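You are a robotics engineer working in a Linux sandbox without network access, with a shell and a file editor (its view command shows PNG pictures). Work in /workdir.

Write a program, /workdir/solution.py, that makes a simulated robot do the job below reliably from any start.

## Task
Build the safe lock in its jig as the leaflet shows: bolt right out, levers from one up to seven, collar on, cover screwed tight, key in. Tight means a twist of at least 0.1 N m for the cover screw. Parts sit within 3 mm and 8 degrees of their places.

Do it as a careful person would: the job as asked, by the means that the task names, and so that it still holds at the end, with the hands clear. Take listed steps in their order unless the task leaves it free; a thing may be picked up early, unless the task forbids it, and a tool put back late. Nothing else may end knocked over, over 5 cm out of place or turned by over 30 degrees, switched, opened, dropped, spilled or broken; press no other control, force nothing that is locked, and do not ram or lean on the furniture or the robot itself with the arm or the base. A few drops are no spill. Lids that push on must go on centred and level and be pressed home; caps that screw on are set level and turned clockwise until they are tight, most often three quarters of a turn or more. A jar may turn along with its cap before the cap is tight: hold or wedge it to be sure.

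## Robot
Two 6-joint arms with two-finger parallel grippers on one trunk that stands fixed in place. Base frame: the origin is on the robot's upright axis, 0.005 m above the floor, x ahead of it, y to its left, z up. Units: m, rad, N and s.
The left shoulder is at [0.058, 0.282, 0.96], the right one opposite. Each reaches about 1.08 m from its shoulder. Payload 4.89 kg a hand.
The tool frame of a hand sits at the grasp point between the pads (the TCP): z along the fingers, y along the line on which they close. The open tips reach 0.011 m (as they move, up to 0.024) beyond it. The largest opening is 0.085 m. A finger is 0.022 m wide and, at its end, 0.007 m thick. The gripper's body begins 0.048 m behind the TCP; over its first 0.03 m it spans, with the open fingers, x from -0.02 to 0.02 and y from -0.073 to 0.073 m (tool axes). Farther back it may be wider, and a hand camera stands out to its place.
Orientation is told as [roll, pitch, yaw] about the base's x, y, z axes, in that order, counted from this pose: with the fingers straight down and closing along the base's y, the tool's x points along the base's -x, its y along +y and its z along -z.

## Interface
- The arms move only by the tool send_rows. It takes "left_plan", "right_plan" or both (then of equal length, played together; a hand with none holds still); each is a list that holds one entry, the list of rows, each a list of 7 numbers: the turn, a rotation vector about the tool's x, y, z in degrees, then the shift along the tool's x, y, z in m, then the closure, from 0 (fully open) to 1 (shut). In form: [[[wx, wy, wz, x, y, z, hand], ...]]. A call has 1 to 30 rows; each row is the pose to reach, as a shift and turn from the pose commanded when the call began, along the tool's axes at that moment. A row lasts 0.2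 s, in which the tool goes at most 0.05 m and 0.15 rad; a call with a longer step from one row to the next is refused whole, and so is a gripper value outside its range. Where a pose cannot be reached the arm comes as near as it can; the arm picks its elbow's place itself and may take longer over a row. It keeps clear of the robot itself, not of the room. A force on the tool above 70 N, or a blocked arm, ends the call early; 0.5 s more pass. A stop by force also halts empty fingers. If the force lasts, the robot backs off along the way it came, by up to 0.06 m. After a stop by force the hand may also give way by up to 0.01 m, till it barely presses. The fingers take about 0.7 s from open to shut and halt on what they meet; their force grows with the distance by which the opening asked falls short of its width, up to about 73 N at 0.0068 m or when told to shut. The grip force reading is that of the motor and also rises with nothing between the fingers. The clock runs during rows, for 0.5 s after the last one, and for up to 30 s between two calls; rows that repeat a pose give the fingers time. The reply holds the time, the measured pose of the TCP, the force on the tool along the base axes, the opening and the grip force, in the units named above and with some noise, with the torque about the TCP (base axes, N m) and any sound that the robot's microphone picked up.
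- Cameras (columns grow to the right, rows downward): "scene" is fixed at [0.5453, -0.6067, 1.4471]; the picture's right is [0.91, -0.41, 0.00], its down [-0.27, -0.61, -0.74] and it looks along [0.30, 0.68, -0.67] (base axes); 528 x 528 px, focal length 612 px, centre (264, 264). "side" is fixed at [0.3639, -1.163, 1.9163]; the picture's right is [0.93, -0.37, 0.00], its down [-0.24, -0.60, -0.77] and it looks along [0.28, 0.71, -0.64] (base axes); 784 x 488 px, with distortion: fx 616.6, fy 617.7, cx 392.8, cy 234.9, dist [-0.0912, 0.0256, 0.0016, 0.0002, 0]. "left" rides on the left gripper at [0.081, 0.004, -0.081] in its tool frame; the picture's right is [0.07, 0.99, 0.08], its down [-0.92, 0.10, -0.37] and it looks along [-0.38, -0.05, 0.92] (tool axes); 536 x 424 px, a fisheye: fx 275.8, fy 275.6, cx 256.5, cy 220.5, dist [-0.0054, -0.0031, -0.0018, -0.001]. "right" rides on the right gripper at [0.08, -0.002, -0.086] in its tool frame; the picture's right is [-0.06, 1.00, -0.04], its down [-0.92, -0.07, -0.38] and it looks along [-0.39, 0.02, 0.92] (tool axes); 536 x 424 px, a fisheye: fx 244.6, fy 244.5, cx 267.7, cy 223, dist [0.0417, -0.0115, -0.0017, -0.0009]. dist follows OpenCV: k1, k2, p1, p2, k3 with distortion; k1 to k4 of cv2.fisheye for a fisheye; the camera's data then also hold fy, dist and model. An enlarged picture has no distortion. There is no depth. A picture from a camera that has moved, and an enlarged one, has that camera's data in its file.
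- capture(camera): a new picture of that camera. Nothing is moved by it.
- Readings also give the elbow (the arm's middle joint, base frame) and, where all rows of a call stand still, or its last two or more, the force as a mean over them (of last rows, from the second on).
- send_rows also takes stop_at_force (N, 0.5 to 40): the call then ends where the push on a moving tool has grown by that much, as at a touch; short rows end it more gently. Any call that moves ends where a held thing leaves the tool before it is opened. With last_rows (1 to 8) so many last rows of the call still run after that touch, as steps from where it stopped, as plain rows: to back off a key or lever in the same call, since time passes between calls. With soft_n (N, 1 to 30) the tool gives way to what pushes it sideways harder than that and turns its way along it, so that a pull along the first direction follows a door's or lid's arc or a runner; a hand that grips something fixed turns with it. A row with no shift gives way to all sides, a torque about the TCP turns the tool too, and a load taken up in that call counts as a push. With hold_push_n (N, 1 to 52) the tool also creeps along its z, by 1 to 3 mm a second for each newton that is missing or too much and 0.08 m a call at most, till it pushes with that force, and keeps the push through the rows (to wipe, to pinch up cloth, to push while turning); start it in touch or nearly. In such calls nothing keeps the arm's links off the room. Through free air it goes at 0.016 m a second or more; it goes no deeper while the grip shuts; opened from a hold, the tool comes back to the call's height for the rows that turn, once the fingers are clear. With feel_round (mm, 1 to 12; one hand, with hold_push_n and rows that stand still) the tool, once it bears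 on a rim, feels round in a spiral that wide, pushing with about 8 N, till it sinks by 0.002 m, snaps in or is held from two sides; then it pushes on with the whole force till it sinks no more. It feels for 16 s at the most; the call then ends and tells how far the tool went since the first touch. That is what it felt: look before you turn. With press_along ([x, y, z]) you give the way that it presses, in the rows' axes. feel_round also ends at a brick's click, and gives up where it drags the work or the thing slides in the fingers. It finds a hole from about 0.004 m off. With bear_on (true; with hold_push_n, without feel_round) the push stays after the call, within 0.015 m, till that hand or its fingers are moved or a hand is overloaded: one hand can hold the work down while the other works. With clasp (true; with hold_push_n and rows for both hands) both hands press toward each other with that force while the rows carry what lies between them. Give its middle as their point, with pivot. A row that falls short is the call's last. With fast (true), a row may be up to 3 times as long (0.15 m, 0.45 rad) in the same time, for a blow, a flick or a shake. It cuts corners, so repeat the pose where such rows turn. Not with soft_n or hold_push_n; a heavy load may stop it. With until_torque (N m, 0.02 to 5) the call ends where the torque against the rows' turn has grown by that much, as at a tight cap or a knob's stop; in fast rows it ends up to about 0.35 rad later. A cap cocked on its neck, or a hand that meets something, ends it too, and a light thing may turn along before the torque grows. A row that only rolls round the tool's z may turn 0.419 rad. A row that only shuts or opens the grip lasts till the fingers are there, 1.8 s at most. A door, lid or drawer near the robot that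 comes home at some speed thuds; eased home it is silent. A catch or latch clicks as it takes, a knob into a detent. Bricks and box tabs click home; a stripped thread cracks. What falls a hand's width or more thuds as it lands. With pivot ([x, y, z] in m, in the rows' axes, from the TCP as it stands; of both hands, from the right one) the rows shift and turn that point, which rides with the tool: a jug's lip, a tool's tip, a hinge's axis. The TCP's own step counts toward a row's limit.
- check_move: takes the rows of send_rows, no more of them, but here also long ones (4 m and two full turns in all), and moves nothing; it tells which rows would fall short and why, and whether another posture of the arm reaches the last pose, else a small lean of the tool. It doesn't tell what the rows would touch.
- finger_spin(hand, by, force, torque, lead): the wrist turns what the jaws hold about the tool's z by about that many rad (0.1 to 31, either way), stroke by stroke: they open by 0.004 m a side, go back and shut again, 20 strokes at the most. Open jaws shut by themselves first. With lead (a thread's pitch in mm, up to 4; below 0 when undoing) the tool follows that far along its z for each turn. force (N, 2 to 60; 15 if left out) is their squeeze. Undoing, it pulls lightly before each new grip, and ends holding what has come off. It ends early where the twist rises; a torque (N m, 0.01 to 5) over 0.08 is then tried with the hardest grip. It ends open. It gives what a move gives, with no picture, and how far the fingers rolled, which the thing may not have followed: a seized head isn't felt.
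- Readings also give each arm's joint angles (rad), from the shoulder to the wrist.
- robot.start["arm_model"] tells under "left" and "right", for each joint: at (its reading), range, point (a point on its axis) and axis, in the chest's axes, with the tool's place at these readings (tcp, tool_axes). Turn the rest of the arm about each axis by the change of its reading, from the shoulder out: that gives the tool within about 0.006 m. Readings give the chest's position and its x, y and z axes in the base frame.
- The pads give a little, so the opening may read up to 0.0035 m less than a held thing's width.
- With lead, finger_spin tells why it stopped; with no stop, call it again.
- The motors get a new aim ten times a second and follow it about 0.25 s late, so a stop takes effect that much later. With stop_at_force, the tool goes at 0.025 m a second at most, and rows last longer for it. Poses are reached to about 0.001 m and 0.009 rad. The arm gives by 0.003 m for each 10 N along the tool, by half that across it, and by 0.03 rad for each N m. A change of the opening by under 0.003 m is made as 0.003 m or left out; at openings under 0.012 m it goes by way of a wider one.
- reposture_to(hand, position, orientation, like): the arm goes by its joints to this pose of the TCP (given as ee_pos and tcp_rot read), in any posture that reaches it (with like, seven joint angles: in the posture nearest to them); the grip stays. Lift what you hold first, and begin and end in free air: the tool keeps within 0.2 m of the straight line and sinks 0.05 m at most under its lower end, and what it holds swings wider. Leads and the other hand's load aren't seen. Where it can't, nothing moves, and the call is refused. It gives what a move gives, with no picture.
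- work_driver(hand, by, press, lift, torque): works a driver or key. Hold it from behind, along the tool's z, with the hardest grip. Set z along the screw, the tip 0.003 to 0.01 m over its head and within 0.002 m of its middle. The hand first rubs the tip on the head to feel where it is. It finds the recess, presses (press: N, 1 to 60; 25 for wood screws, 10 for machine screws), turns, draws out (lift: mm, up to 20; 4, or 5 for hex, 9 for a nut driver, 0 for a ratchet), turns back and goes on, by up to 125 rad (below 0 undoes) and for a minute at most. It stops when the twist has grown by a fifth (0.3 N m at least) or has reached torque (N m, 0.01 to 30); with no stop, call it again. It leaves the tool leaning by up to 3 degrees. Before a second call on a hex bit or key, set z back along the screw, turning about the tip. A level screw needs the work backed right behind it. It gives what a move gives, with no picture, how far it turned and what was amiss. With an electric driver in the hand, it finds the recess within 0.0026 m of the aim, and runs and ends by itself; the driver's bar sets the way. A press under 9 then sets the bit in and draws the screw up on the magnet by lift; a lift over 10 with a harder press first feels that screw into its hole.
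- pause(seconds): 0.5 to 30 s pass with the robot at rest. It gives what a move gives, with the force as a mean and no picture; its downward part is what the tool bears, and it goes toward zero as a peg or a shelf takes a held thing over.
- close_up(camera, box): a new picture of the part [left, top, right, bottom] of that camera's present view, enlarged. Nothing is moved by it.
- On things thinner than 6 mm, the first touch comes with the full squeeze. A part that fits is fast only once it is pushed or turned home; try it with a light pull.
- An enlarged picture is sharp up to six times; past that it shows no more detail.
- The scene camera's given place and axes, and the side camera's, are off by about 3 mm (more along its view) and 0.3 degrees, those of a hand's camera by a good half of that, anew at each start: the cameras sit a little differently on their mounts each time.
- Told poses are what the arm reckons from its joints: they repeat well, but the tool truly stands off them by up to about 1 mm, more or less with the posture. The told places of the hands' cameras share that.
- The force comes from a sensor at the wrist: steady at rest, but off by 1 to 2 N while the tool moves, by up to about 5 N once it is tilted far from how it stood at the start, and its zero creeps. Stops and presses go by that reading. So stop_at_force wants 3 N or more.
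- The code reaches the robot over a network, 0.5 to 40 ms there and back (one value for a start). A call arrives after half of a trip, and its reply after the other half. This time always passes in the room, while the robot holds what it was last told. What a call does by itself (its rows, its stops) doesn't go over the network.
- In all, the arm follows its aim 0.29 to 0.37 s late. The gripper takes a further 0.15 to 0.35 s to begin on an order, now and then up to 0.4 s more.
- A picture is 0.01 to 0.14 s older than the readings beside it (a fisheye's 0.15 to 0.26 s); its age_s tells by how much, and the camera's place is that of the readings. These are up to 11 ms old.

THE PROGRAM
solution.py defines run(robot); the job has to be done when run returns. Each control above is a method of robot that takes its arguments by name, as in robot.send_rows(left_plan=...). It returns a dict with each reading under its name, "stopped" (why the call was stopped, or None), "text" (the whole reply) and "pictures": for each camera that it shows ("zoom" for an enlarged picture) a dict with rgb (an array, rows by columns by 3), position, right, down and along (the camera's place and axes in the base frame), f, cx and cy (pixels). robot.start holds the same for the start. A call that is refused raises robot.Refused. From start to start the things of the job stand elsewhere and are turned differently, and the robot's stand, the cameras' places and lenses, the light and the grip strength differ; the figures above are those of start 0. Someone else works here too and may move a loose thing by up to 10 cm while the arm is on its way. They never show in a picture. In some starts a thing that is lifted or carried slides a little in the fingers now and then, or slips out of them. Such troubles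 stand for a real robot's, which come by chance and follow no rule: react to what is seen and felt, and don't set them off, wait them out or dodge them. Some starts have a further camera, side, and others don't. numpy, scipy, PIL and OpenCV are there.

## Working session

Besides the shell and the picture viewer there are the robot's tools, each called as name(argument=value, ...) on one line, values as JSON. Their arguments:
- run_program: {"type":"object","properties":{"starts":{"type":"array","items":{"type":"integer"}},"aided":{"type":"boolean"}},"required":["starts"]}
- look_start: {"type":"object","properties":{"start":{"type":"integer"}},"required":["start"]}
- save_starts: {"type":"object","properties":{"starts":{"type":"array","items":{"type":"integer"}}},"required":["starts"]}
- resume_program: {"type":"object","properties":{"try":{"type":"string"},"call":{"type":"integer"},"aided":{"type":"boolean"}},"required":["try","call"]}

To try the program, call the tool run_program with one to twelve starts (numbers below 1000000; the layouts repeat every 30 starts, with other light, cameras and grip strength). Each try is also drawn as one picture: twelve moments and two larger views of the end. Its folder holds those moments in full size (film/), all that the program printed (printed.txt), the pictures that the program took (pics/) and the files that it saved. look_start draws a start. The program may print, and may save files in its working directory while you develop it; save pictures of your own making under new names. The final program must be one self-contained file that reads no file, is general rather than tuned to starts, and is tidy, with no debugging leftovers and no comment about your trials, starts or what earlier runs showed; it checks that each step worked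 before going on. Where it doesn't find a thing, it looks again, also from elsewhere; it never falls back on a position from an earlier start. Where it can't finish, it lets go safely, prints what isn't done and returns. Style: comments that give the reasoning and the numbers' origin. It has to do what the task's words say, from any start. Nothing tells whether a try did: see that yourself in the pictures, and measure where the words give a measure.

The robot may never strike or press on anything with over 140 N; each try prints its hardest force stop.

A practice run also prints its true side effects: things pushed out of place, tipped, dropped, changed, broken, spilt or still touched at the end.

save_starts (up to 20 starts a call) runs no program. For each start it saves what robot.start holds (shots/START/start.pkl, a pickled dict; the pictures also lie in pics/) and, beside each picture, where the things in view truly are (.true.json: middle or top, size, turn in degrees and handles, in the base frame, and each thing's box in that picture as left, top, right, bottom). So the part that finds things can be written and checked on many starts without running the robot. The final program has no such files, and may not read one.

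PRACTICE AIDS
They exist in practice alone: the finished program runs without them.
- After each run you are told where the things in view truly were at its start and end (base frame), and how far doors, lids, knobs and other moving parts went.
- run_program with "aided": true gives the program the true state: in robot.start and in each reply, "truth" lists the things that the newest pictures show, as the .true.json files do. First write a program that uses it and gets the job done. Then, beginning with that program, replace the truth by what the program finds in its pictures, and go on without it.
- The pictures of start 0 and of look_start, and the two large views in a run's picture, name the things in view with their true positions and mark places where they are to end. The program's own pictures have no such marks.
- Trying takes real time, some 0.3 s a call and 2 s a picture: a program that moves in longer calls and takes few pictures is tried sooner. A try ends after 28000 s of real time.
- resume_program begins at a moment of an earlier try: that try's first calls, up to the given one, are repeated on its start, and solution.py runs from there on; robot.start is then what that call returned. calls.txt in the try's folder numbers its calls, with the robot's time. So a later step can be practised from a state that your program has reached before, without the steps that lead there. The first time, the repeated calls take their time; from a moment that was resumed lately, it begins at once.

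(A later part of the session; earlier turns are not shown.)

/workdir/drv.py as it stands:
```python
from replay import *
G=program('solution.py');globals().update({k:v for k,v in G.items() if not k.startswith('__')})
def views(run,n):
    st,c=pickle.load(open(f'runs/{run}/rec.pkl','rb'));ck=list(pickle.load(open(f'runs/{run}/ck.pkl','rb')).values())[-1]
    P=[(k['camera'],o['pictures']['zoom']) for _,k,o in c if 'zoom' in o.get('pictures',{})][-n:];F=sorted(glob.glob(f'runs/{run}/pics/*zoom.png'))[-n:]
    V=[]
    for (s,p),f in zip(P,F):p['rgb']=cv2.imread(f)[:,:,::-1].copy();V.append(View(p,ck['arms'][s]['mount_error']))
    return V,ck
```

View /workdir/runs/047_start22/film.png

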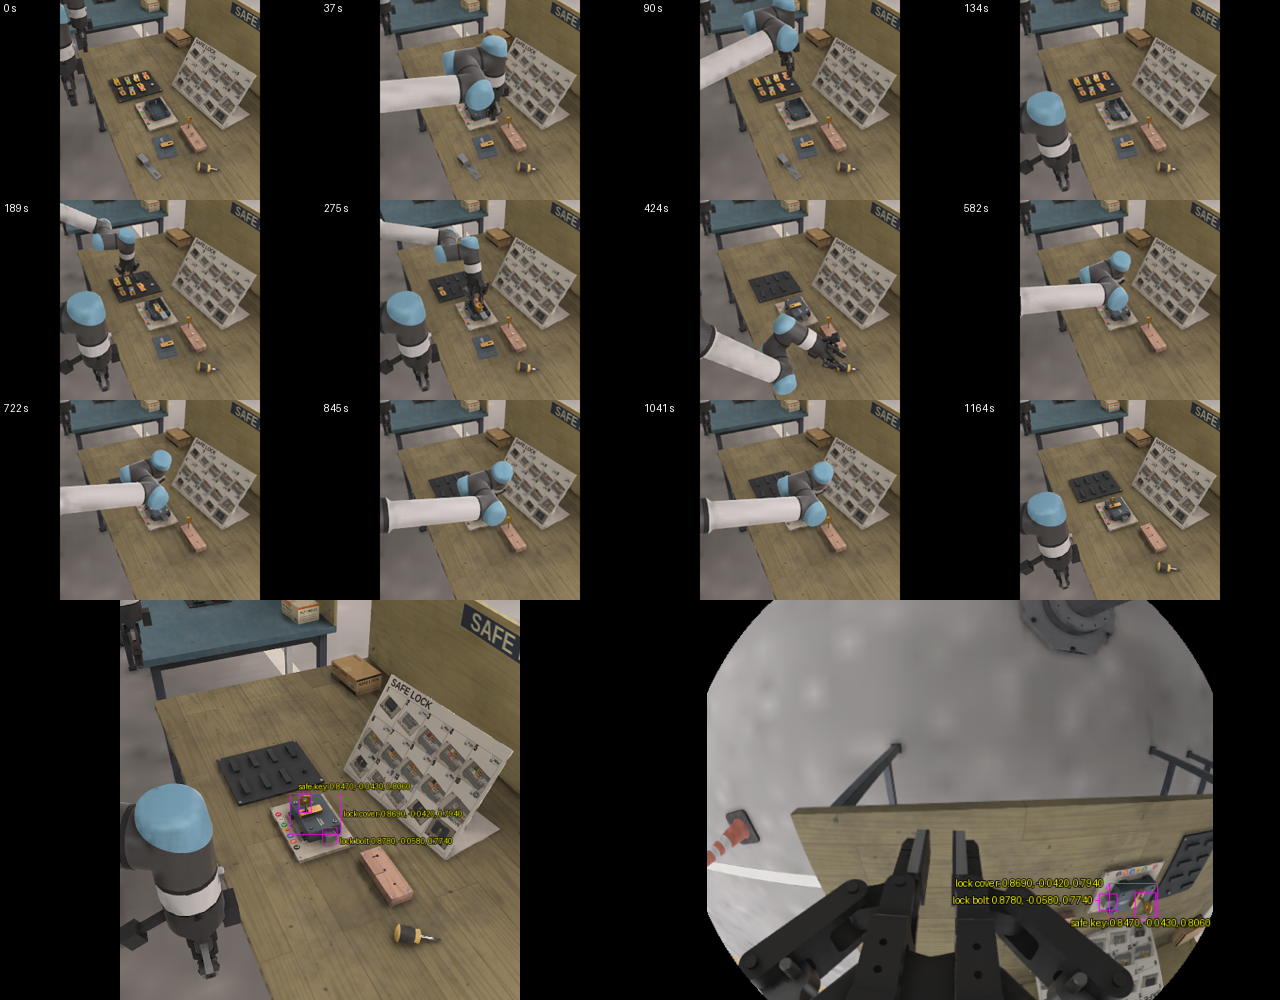

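View /workdir/runs/047_start27/film.png

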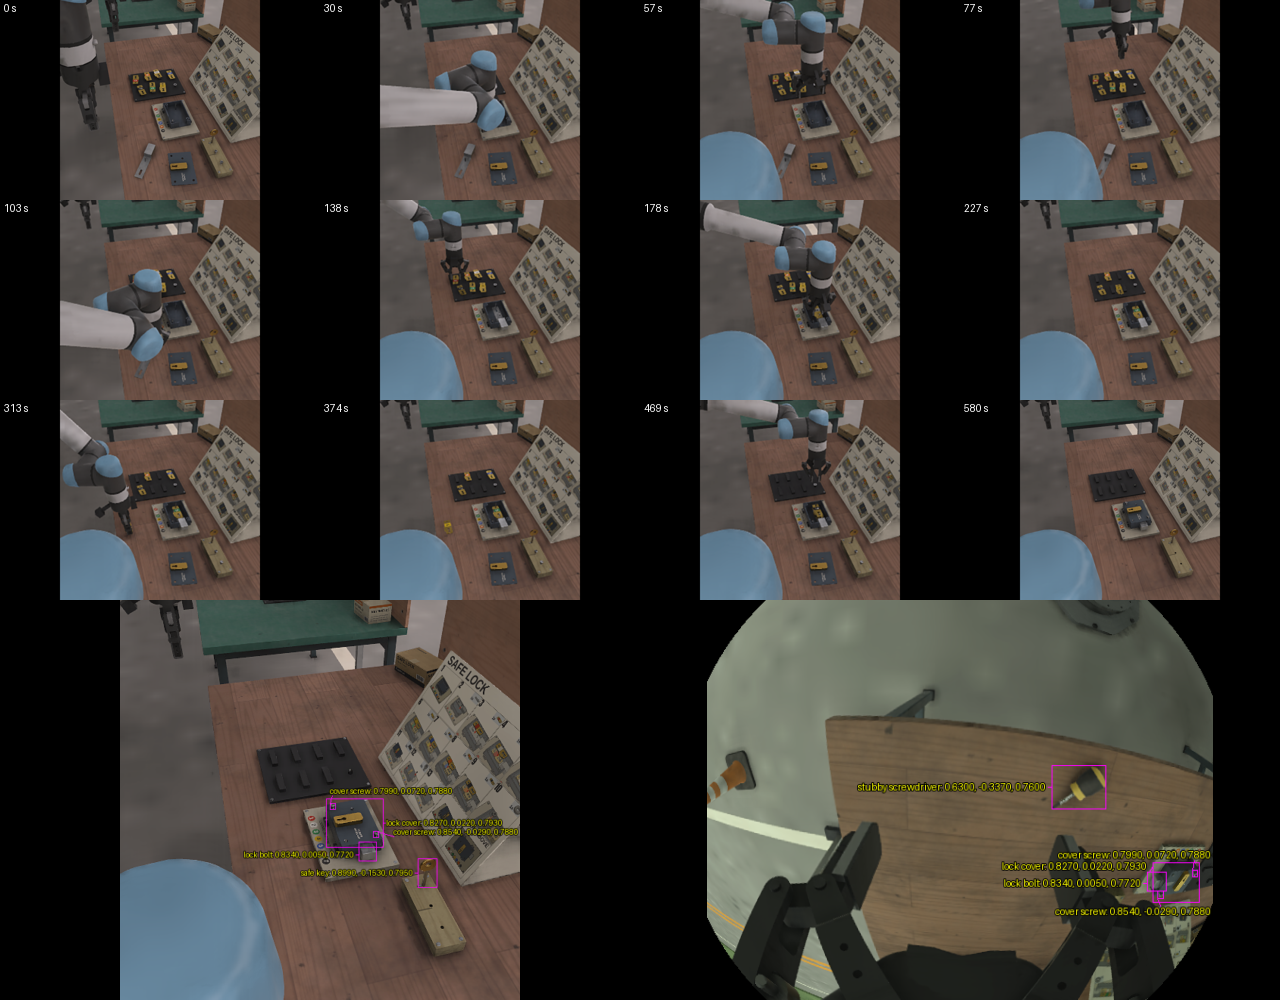

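```bash
cd /workdir; ls runs/047_start22 runs/047_start22/pics | tail -8; ls runs/047_start27/pics | tail -30 | grep png; tail -n 4 src/k_screws.py; head -n 4 src/m_run.py
```

```text
692_zoom.json
692_zoom.png
694_zoom.json
694_zoom.png
695_zoom.json
695_zoom.png
703_zoom.json
703_zoom.png
302_zoom.png
304_zoom.png
305_zoom.png
315_zoom.png
317_zoom.png
322_zoom.png
324_zoom.png
325_zoom.png
333_zoom.png
336_zoom.png
341_zoom.png
343_zoom.png
344_zoom.png
349_zoom.png
352_zoom.png

    def tighten(self, screw):
        if not self.persist(self.driver, functools.partial(self.stroke, screw), lambda: screw.tight, 70):
            raise Trouble(f"{screw.name} would not come tight")

    # -- the whole job

    def build(self):
```

```bash
cd /workdir && ls && cat final.sh build.sh gd.py && wc -l src/*.py solution.py
```

```text
D0.pkl
D1.pkl
__pycache__
a1.py
a2.py
a3.py
a4.py
build.sh
c0.py
calls.py
cases
cc.py
d1.py
d2.py
d3.py
d4.py
dev.py
drv.py
e1.py
ed.py
ev.py
final.sh
fits.py
gd.py
k1.py
k2.py
k3.py
k4.py
k5.py
k6.py
kv.py
l1.py
lg.sh
m1.py
m2.py
m3.py
m4.py
m5.py
m6.py
m7.py
meas.py
mont.py
o1.py
o2.py
old
p0.pkl
p1.pkl
pg.py
pics
replay.py
resume.py
rp.py
runs
s1.py
seats.py
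shots
sl.sh
solution.py
src
st.py
start0
stress.sh
sup.py
sv.py
t1.py
t2.py
t3.py
tf.py
truth.py
tw.py
v
w1.py
#!/bin/bash
cd /workdir; python3 - <<'P'
import glob,re
parts=[''.join(l for l in open(f) if not l.lstrip().startswith('dbg(')).strip('\n') for f in sorted(glob.glob('src/[a-w]_*.py'))]
open('solution.py','w').write('\n\n\n'.join(parts)+'\n')
P
python3 -m py_compile solution.py; grep -n 'dbg\|pstr\|_tr(' solution.py; wc -l solution.py
#!/bin/bash
cd /workdir; cat src/[a-w]_*.py src/z_dev.py > solution.py; python3 -m py_compile solution.py
"""driver grip choice for logged layouts"""
from drv import *
seen=set()
for r in sorted(glob.glob('runs/0[234]*'),reverse=True):
    n=int(r.split('start')[1])
    try:CK=pickle.load(open(r+'/ck.pkl','rb'));ck=CK['key'] if 'key' in CK else CK['driver']
    except:continue
    if n in seen or 'ov' not in ck or 'home' not in ck['things'].get('driver',{}):continue
    seen.add(n)
    st=pickle.load(open(r+'/rec.pkl','rb'))[0]
    class R:start=st;n=0;clock=0
    G['_ROB'][0]=R;G['_RESUME']=[st,ck]
    j=Builder(R);G['_restore'](j);d=j.driver;d.pose=d.home;d.in_hand=None;d.known=True;d.astray=False;j.arm.load=None
    o=[]
    for fl in(0,j.top):
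        j.left.floor=j.right.floor=fl
        try:
            a,g=j.choose_grip(d,[]);t=g.approach(d.pose)
            o.append('%s p%.0f c%s h%.3f roll%.2f sw%.0f'%(a.side[0],g.pitch/DEG,G['_LOG'][-1].split('cost ')[1].split()[0],a.posture(t)[3]-j.top,a.posture(t)[1],j.plan_stroke(a,inv(g.tool),j.screws[0])[1]/DEG))
        except Trouble as e:o.append(str(e))
    print(n%30,n,*o,sep=' | ')
   102 src/a_geom.py
   127 src/b_model.py
   161 src/c_parts.py
   177 src/d_view.py
   200 src/e_arm.py
   147 src/f_find.py
   341 src/g_job.py
   247 src/h_finder.py
   547 src/i_fitter.py
    89 src/k_screws.py
    44 src/m_run.py
    34 src/x1.py
    22 src/x2.py
     8 src/x3.py
    46 src/x_base.py
    43 src/x_drop.py
    28 src/x_drv.py
    28 src/x_drv2.py
    33 src/x_drv3.py
    27 src/x_flat.py
    93 src/z_dev.py
  2158 solution.py
  4702 total
```

```bash
cd /workdir && cat src/g_job.py
```

```text
# ---------------------------------------------------------------- things and grips

class Thing:
    """Something on the bench. For a part of the lock, in mm at scale 1:

    seat: its place in the case's frame; mouth: the height there at which it begins to go in;
    fits: the points of its own frame that have to meet their counterparts.
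    """

    def __init__(self, name, shape, seat=(0, 0, 0), mouth=0.0, fits=((0, 0, 0),)):
        self.name = name
        self.kind = name.split()[0]
        self.shape = shape
        self.seat = shift(*np.multiply(seat, shape.unit))
        self.entry = (mouth - seat[2]) * shape.unit
        self.fits = np.multiply(fits, shape.unit)
        self.round = self.kind in ("collar", "screw")
        self.flat = self.kind in ("collar", "lever")
        self.slender = self.kind in ("screw", "key", "driver")
        self.proud = 5.5 * MM * (self.kind == "screw")  # a screw stands this high until it is turned
        self.belly = None
        self.pose = None  # where it was last seen
        self.known = False  # whether it is believed to be there still
        self.astray = False  # whether it may lie anyhow and anywhere, as after a fall
        self.home = None  # where it was first taken from
        self.in_hand = None  # its pose in the tool frame while it is held
        self.width = None  # between the pads, while it is held
        self.seated = False
        self.tight = False

    def middle(self, pose=None):
        return apply(self.pose if pose is None else pose, self.shape.points.mean(axis=0))

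    def heights(self, pose=None):
        return apply(self.pose if pose is None else pose, self.shape.points)[:, 2]

    def surround(self, margin):
        """Points that enclose it with a margin, to aim a close-up at."""
        points = apply(self.pose, self.shape.points[::5])
        return np.concatenate([points + margin * axis for axis in np.r_[np.eye(3), -np.eye(3)]])


class Grip:
    """A way to take a part: the tool's pose in the part's frame, and the width between the pads.

    The pads close on `point`, and their lowest corner lies at that point's height; from there the hand
    may probe down for the surface that the part lies on. With twist or offset it comes down a little
    askew or aside, and the closing fingers move the part. The z of `axes` is the part's way up as it lies.
    A pinch serves only to move the part.
    """

    def __init__(self, point, yaw, width, gap, pitch=0.0, roll=0.0, twist=0.0, offset=0.0, cost=0.0,
                 probe=0.0, axes=np.eye(4), pinch=False):
        self.point, self.yaw, self.width, self.pitch, self.roll = point, yaw, width, pitch, roll
        self.twist, self.offset, self.probe, self.axes, self.pinch = twist, offset, probe, axes, pinch
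        self.opening = round(np.clip(width + 2 * (gap + abs(offset) + 0.011 * abs(twist)), 0.0125, WIDEST), 3)
        self.cost = cost + 3 * abs(pitch) + 20 * abs(roll) + 12 * abs(twist) + 0.25 * abs(offset) / MM
        if probe and width > 0.02 and not pitch:  # square pads ride up over a thin edge; a corner bites
            self.cost += 2

    def tool(self):
        corner = 0.007 * abs(np.sin(self.pitch)) + 0.004 * (1 - np.cos(self.pitch)) + 0.02 * abs(np.sin(self.roll))
        return (shift(*self.point) @ self.axes @ tool_pose((0, 0, corner), self.yaw) @ turn(y=self.pitch)
                @ turn(x=self.roll) @ shift(z=-tip_depth(self.width)))

    @property
    def stretch(self):
        """How much farther the fingers reach out as they close."""
        return tip_depth(self.width) - tip_depth(self.opening)

    def approach(self, pose):
        askew = shift(*self.point) @ turn(z=self.twist) @ shift(*-self.point)
        return pose @ askew @ self.tool @ shift(y=self.offset)


def grips_for(part):
    """The ways to take a part that leave room for the fingers when it is put in."""
    unit = part.shape.unit
    pitches = np.array([0, 8, -8, 16, -16, 24, -24, 30, -30]) * DEG  # leaning extends the arm's reach
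    twists = np.array([0, 5, -5, 10, -10]) * DEG  # for yaws at which the last joint meets its stop
    if part.kind == "bolt":  # by the end of its head, which stays outside the case; the camera sees the slot
        return [Grip(np.array([96 * unit + 0.012, 0, 3 * MM]), 0.0, 26.9 * unit, gap * MM, pitch, 0, twist,
                     cost=-gap / 4)
                for pitch in pitches for twist in twists for gap in (5, 2.5)]
    if part.kind == "cover":  # by the escutcheon, over the centre of mass
        return [Grip(np.array([0, 0, COVER * unit + 1.5 * MM]), yaw, 21 * unit, 5 * MM, pitch, 0, twist, cost=cost)
                for pitch in pitches for twist in twists for yaw, cost in ((90 * DEG, 0), (-90 * DEG, 4))]
    if part.kind == "key":  # by the faces of its bow; the camera sees the bit
        return [Grip(np.array([0, 0, 63.5 * unit]), yaw, 3.8 * unit, 6 * MM, pitch, 0, twist, cost=cost)
                for pitch in pitches for twist in twists for yaw, cost in ((90 * DEG, 0), (-90 * DEG, 4))]
    if part.kind == "driver":  # from as far behind as the bench allows, with the camera on top to see the tip
        return [Grip(apply(turn(z=roll), (-depth * MM, 0, 69 * unit)), np.pi, 33.5 * unit, gap * MM, pitch,
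                     cost=8 * (1 - pitch) + 6 * abs(roll) - (depth + gap) / 4, axes=turn(z=roll) @ turn(y=90 * DEG))
                for pitch, roll in itertools.product(np.array([60, 52, 44]) * DEG, np.arange(-18, 19, 3) * DEG)
                for depth in (11, 8) for gap in (5, 3)]
    attitudes = list(itertools.product(np.arange(0, 360, 15) * DEG, pitches))
    if part.kind == "screw":  # by the rim of its head
        return [Grip(np.array([0, 0, (SCREW - HEAD - 2) * unit]), yaw, 10.2 * unit, 3.5 * MM, pitch)
                for yaw, pitch in attitudes]
    if part.kind == "collar":  # by its rim; on a flat surface, leaning pads reach that only near their lower corner
        return [Grip(apply(turn(z=yaw), (-2 * shallow * np.sign(pitch), 0, low)) * unit, yaw, 15.4 * unit,
                     3.5 * MM, pitch, cost=shallow, probe=shallow * MM)
                for yaw, pitch in attitudes for low, shallow in ((-2.5, 0), (1.2, 3))]
    grips = []  # a lever: by its edges, across the belly or beside the pivot hole
    for x, cost in ((30, 0), (37, 0.3), (44, 0.8), (6, 0.8), (0, 1.3)):
        belly = part.belly if x > 20 else 0
        for (low, shallow), gap, offset, pitch, roll in itertools.product(
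                ((-3, 0), (1.2, 4)), (3, 1.6), (0, 2, -2, 4, -4), pitches, np.array([0, 5, -5, 10, -10]) * DEG):
            point = np.array([x * unit, -belly / 2 * unit, low * MM - 0.02 * abs(roll) * (1 + bool(shallow))])
            grips.append(Grip(point, np.pi, (2 * LEVER_SIDE + belly) * unit, gap * MM, pitch, roll, 0, offset * MM,
                              cost + 1.5 * shallow + (3 - gap) / 2, shallow * MM))
    return grips


def pinches_for(part):
    """Further ways to lift a part as it lies. The other hand then takes it over, or it is laid down elsewhere."""
    unit = part.shape.unit
    up = part.pose[2, :3]
    x, y, z = np.eye(3)
    level = np.cross(up + 0.01 * x, z)  # across a round shank
    if part.kind == "lever":  # each site is a point, the line on which the pads close, and the width
        sites = [((0, 0, 1.2), y, 2 * LEVER_SIDE), ((61, 0, 1.2), y, 2 * LEVER_SIDE),
                 ((37, -part.belly / 2, 1.2), y, 2 * LEVER_SIDE + part.belly), ((24.9, 0, 1.2), x, 69.3)]
        sites += [((along, 0, 1.2) + 7.5 * direction(up * (1, 1, 0)), z, LEVER) for along in (0, 25, 50)]
    else:
        sites = {"bolt": [((78, 0, 9.35), y, 26.9), ((78, 0, 9.35), z, 18.7), ((30, 0, 1.2), y, 27)],
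                 "cover": [((0, -0.5, 1.2), y, 80.6)],
                 "collar": [((0, 0, 2.1), z, COLLAR)],
                 "screw": [((0, 0, 5 - 7 * norm(level)), level, 5.2), ((0, 0, 15), level, 10.3),
                           ((0, 0, 20), level, 10.3), ((0, 0, 8.7), z, SCREW)],
                 "driver": [((0, 0, 72) - 6 * up, level, 33.5)],
                 "key": [((0, 0, 40), level, 6.75), ((0, 0, 33), level, 6.75), ((0, -4, 11), y, 14.8),
                         ((0, 0, 76), y, 28)]}[part.kind]
    return [Grip(np.multiply(point, unit), yaw, width * unit, gap * MM, pitch * DEG, offset=offset * MM,
                 cost=9 - gap / 2, probe=4 * MM, axes=axes_of(line, up), pinch=True)
            for point, line, width in sites if abs(direction(line) @ up) < 0.8
            for yaw, pitch in itertools.product((0, np.pi), (0, 8, -8, 16, -16, 24, -24))
            for gap, offset in itertools.product((3, 1.6), (0, 3, -3))]


# ---------------------------------------------------------------- the job

WORK_SPOT = np.array([0.83, -0.03, 0.74])  # only where to look first: ahead, at the height of a workbench
KEY_HEIGHT = 0.11  # over the bench, with a margin. The upright key is by far the tallest thing
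SEEN = 0.5  # the least support of a fit that counts as having seen the thing


class Bench:
    """What is known of the bench, and moving and looking around over it."""

    def __init__(self, robot):
        self.robot = robot
        self.left, self.right = Arm(robot, "left"), Arm(robot, "right")
        self.arm = None  # the arm at work; the other one waits aside
        self.scale = 1.0
        self.jig = Thing("jig", jig_shape(1.0))
        self.things = [self.jig]
        self.parts = []  # those of the lock, in the order in which they go in
        self.legend = {}
        self.overviews = []
        self.laid_out = []  # the (shape, pose) pairs of the loose things as they were first seen
        self.pile = None  # the levers that ride on the bolt while it is out of the case again

    @property
    def unit(self):
        return self.scale * MM

    @property
    def top(self):
        """The height of the bench."""
        return self.jig.pose[2, 3] + BENCH_Z * self.unit if self.jig.known else WORK_SPOT[2]

    def others(self, part=None):
        return [t for t in self.things if t.known and t is not part and t.in_hand is None]

    def hiders(self, part, pose=None):
        """Whatever may be in front of a part, drawn a little low so that what it lies on hides none of it."""
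        return [(t.shape, raised(t.pose, -1.5 * MM)) for t in self.things if t.known and t is not part
                and t.kind != "tray" and norm(t.middle() - part.middle(pose)) < 0.12]

    # -- moving

    def other(self, arm):
        return self.left if arm is self.right else self.right

    def use(self, arm):
        """Let this arm work, with the other one out of its way."""
        if arm is self.arm:
            return
        self.park(self.other(arm))
        self.arm = arm
        if arm.case is not None:
            self.jig.pose = arm.case
        elif self.jig.known:
            self.calibrate(measure_scale=False)

    def park(self, arm):
        self.travel(tool_pose((0.55, np.sign(arm.shoulder[1]) * 0.5, self.top + 0.25)), arm, rest=0)

    def travel(self, goal, arm=None, rest=2):
        """Up, across and down again, just over whatever stands near the way."""
        arm = arm or self.arm
        outline, radius = hand_shape(0.02).points, 0.09
        if arm.load:
            carried = apply(arm.load.in_hand, arm.load.shape.points)
            outline, radius = np.r_[outline, carried], max(radius, norm(carried[:, :2], axis=1).max() + 0.025)
        level = self.top + (POST_TOP - BENCH_Z) * self.unit
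        way = np.linspace(place_of(arm.aim), place_of(goal), 40)
        if any(thing.kind == "key" and not thing.known for thing in self.things):
            level = self.top + KEY_HEIGHT
        for thing in self.others():
            if norm((way - thing.middle())[:, :2], axis=1).min() < radius + 0.02:
                level = max(level, thing.heights().max() + 0.012 * (thing.kind == "key"))

        def lack(pose):
            return max(0, level + 0.012 - apply(pose, outline)[:, 2].min())

        ends = [raised(pose, lack(pose)) for pose in (arm.aim, goal)]
        dip = max(lack(pose) for pose in arm.line(*ends))
        distance, angle = apart(arm.aim, goal)
        ends = [raised(pose, dip) for pose in ends if distance > 0.012 or angle > 0.15]
        stopped = arm.move(*ends, goal, step=0.03 if arm.load else 0.045, rest=rest)
        if stopped and "left the tool" in stopped:  # something had clung to the open fingers
            self.travel(goal, arm, rest)
        elif stopped:
            raise Trouble("the arm met something on its way")

    def in_range(self, arm, pose, spare=0.008):
        """True if the arm reaches a pose, and the hand stays in front of the leaflet, 0.16 m behind the case."""
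        ends = [place_of(pose), place_of(pose @ arm.mount)]
        return arm.reaches(pose, spare) and not (self.jig.known and apply(inv(self.jig.pose), ends)[:, 1].max() > 0.13)

    def reachable(self, pose):
        """The pose, drawn toward the shoulder as far as the arm needs."""
        toward = direction((self.arm.shoulder - place_of(pose)) * (1, 1, 0))
        poses = (shift(*distance * toward) @ pose for distance in np.arange(0, 0.4, 0.005))
        return next((nearer for nearer in poses if self.in_range(self.arm, nearer, 0.012)), pose)

    def overlook(self, spot, half, yaw=0.0, slant=0.2, enlarge=True):
        """A picture of a square of the bench, looking toward yaw, from where the fingers hide none of it."""
        arm, height = self.arm, max(1.8 * half, 0.2)
        camera = apply(shift(*spot[:2], self.top) @ turn(z=yaw), (-slant * height, 0, height))
        toward = direction((arm.shoulder - camera) * (1, 1, 0))
        for k in range(12):  # out of reach: stand back and lean
            pose = tool_pose(camera + 0.008 * k * toward, yaw, 2 * DEG * k * np.array([-toward[1], toward[0]]))
            pose = pose @ shift(*-place_of(arm.mount))
            pose = raised(pose, max(0, self.top + KEY_HEIGHT - bottom_of(pose, WIDEST)))
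            if self.in_range(arm, pose, 0.012):
                break
        self.travel(self.reachable(pose), rest=0)
        arm.grip(WIDEST)
        corners = np.c_[spot[:2] + circle(0, 0, 2.2 * half), np.full(32, self.top)]
        return arm.look(corners if enlarge else None)

    # -- the jig, and with it the cameras' mounts, the kit's scale and the bench's height

    def find_jig(self):
        ahead, around = np.arange(-111, -68, 3) * DEG, np.arange(0, 360, 3) * DEG
        for step, yaws in (((0, 0), ahead), ((-0.05, -0.15), ahead), ((0, 0.15), around), ((-0.15, 0), around)):
            spot = WORK_SPOT[:2] + step
            view = self.overlook(spot - (0.05, 0), 0.18, enlarge=False)
            # In one picture a larger jig looks like a nearer one, so heights stand in for sizes.
            found = [search(self.jig.shape, shift(z=WORK_SPOT[2] + dz), view, spot, 0.24, yaws, 1, 1.6 * MM)[0]
                     for dz in np.arange(0.012, 0.07, 0.007)]
            guesses = [pose for _, pose in sorted(found, key=lambda f: -f[0])[:3]]
            pose, support = best_fit(self.jig.shape, guesses, view, spread_of(5, 8, 0.2, 3), reach=4 * MM)
            if support > SEEN:
                self.jig.pose, self.jig.known = pose, True
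                return view
        raise Trouble("the jig was not found")

    def size_up_jig(self, first_view):
        """A second picture from much nearer tells size from distance."""
        eye = place_of(first_view.pose)
        view = self.overlook(self.jig.middle(), 0.125)
        fits = []
        for scale in np.arange(0.93, 1.08, 0.01):
            guess = shift(*(scale - 1) * (place_of(self.jig.pose) - eye)) @ self.jig.pose
            pose, support = refine(jig_shape(scale), guess, view, spread_of(3, 4, 0.3, 1), 4 * MM)
            fits.append((support - 20 * apart(pose, guess)[0], scale, pose))
        _, self.scale, self.jig.pose = max(fits, key=lambda fit: fit[0])
        self.jig.shape = jig_shape(self.scale)

    def calibrate(self, measure_scale):
        """Find how the camera truly sits on this hand: the jig must look the same from all sides,
        and lie at the height at which the fingertips feel it."""
        arm, jig = self.arm, self.jig
        views, seen = [], []

        def look_from(pose):
            self.travel(self.reachable(pose))
            view = arm.look(jig.surround(0.004))
            guesses = [shift(*step) @ jig.pose for step in 3 * MM * np.r_[[(0, 0, 0)], np.eye(3), -np.eye(3)]]
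            found, support = best_fit(jig.shape, guesses, view, spread_of(3, 3, 0.4, 0.5), 0.8,
                                      reach=4 * MM, hiders=self.hiders(jig))
            if support > SEEN:
                views.append(view)
                seen.append(found)

        arm.opening = WIDEST
        side = np.sign(arm.shoulder[1])
        for place, yaw in (((0.0, 0.03 * side, 0.19), 0), ((-0.02, 0.02 * side, 0.085), 90 * side),
                           ((-0.02, 0, 0.085), -90 * side), ((-0.02, 0.05 * side, 0.06), 0)):
            look_from(tool_pose(place_of(jig.pose) + place, yaw * DEG))
        if len(views) < 3:
            raise Trouble("the jig could not be seen clearly")

        arm.opening = 0.013
        spot = apply(jig.pose, np.array([-60 * side, -68, PLATE_Z]) * self.unit)
        touch = self.reachable(raised(tool_pose(spot, yaw_of(jig.pose) + 90 * DEG), tip_depth(arm.opening)))
        self.travel(raised(touch, 0.009))
        if not arm.touch_down(raised(touch, -0.01)):
            raise Trouble("the jig was not felt where it was seen")
        rim = arm.pose[2, 3] - tip_depth(arm.width) - PLATE_Z * self.unit
        arm.move(raised(arm.aim, 0.05))

        # Unknowns: the mount's error (6), the case's x, y and yaw, and the scale's error.
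        level = shift(*jig.pose[:2, 3], rim) @ turn(z=yaw_of(jig.pose))
        spread = np.array([2 * MM] * 3 + [0.004] * 3 + [0.01, 0.01, 0.05, 0.02 if measure_scale else 1e-5])
        corners = np.c_[oblong(-60, 60, -70, 40), np.zeros(4)] * self.unit

        def case_of(x):
            return level @ shift(x[6], x[7]) @ turn(z=x[8])

        def misfit(unknowns):
            x = unknowns * spread
            misses = [apply(view.told @ nudge(x), (1 + x[9]) * apply(inv(view.pose) @ found, corners))
                      - apply(case_of(x), (1 + x[9]) * corners) for view, found in zip(views, seen)]
            return np.r_[np.ravel(misses) / (0.4 * MM), unknowns]

        x = least_squares(misfit, np.zeros(10), loss="soft_l1").x * spread
        arm.mount_error, arm.case = nudge(x), case_of(x)
        self.legend[arm] = [Mark(views[-1], seen[-1] @ shift(*np.array([*dot, PLATE_Z]) * self.unit), 8.6 * self.unit)
                            for dot in DOTS]
        if measure_scale:
            self.scale *= 1 + x[9]
            jig.shape = jig_shape(self.scale)
        jig.pose = arm.case
        self.left.floor = self.right.floor = self.top
```

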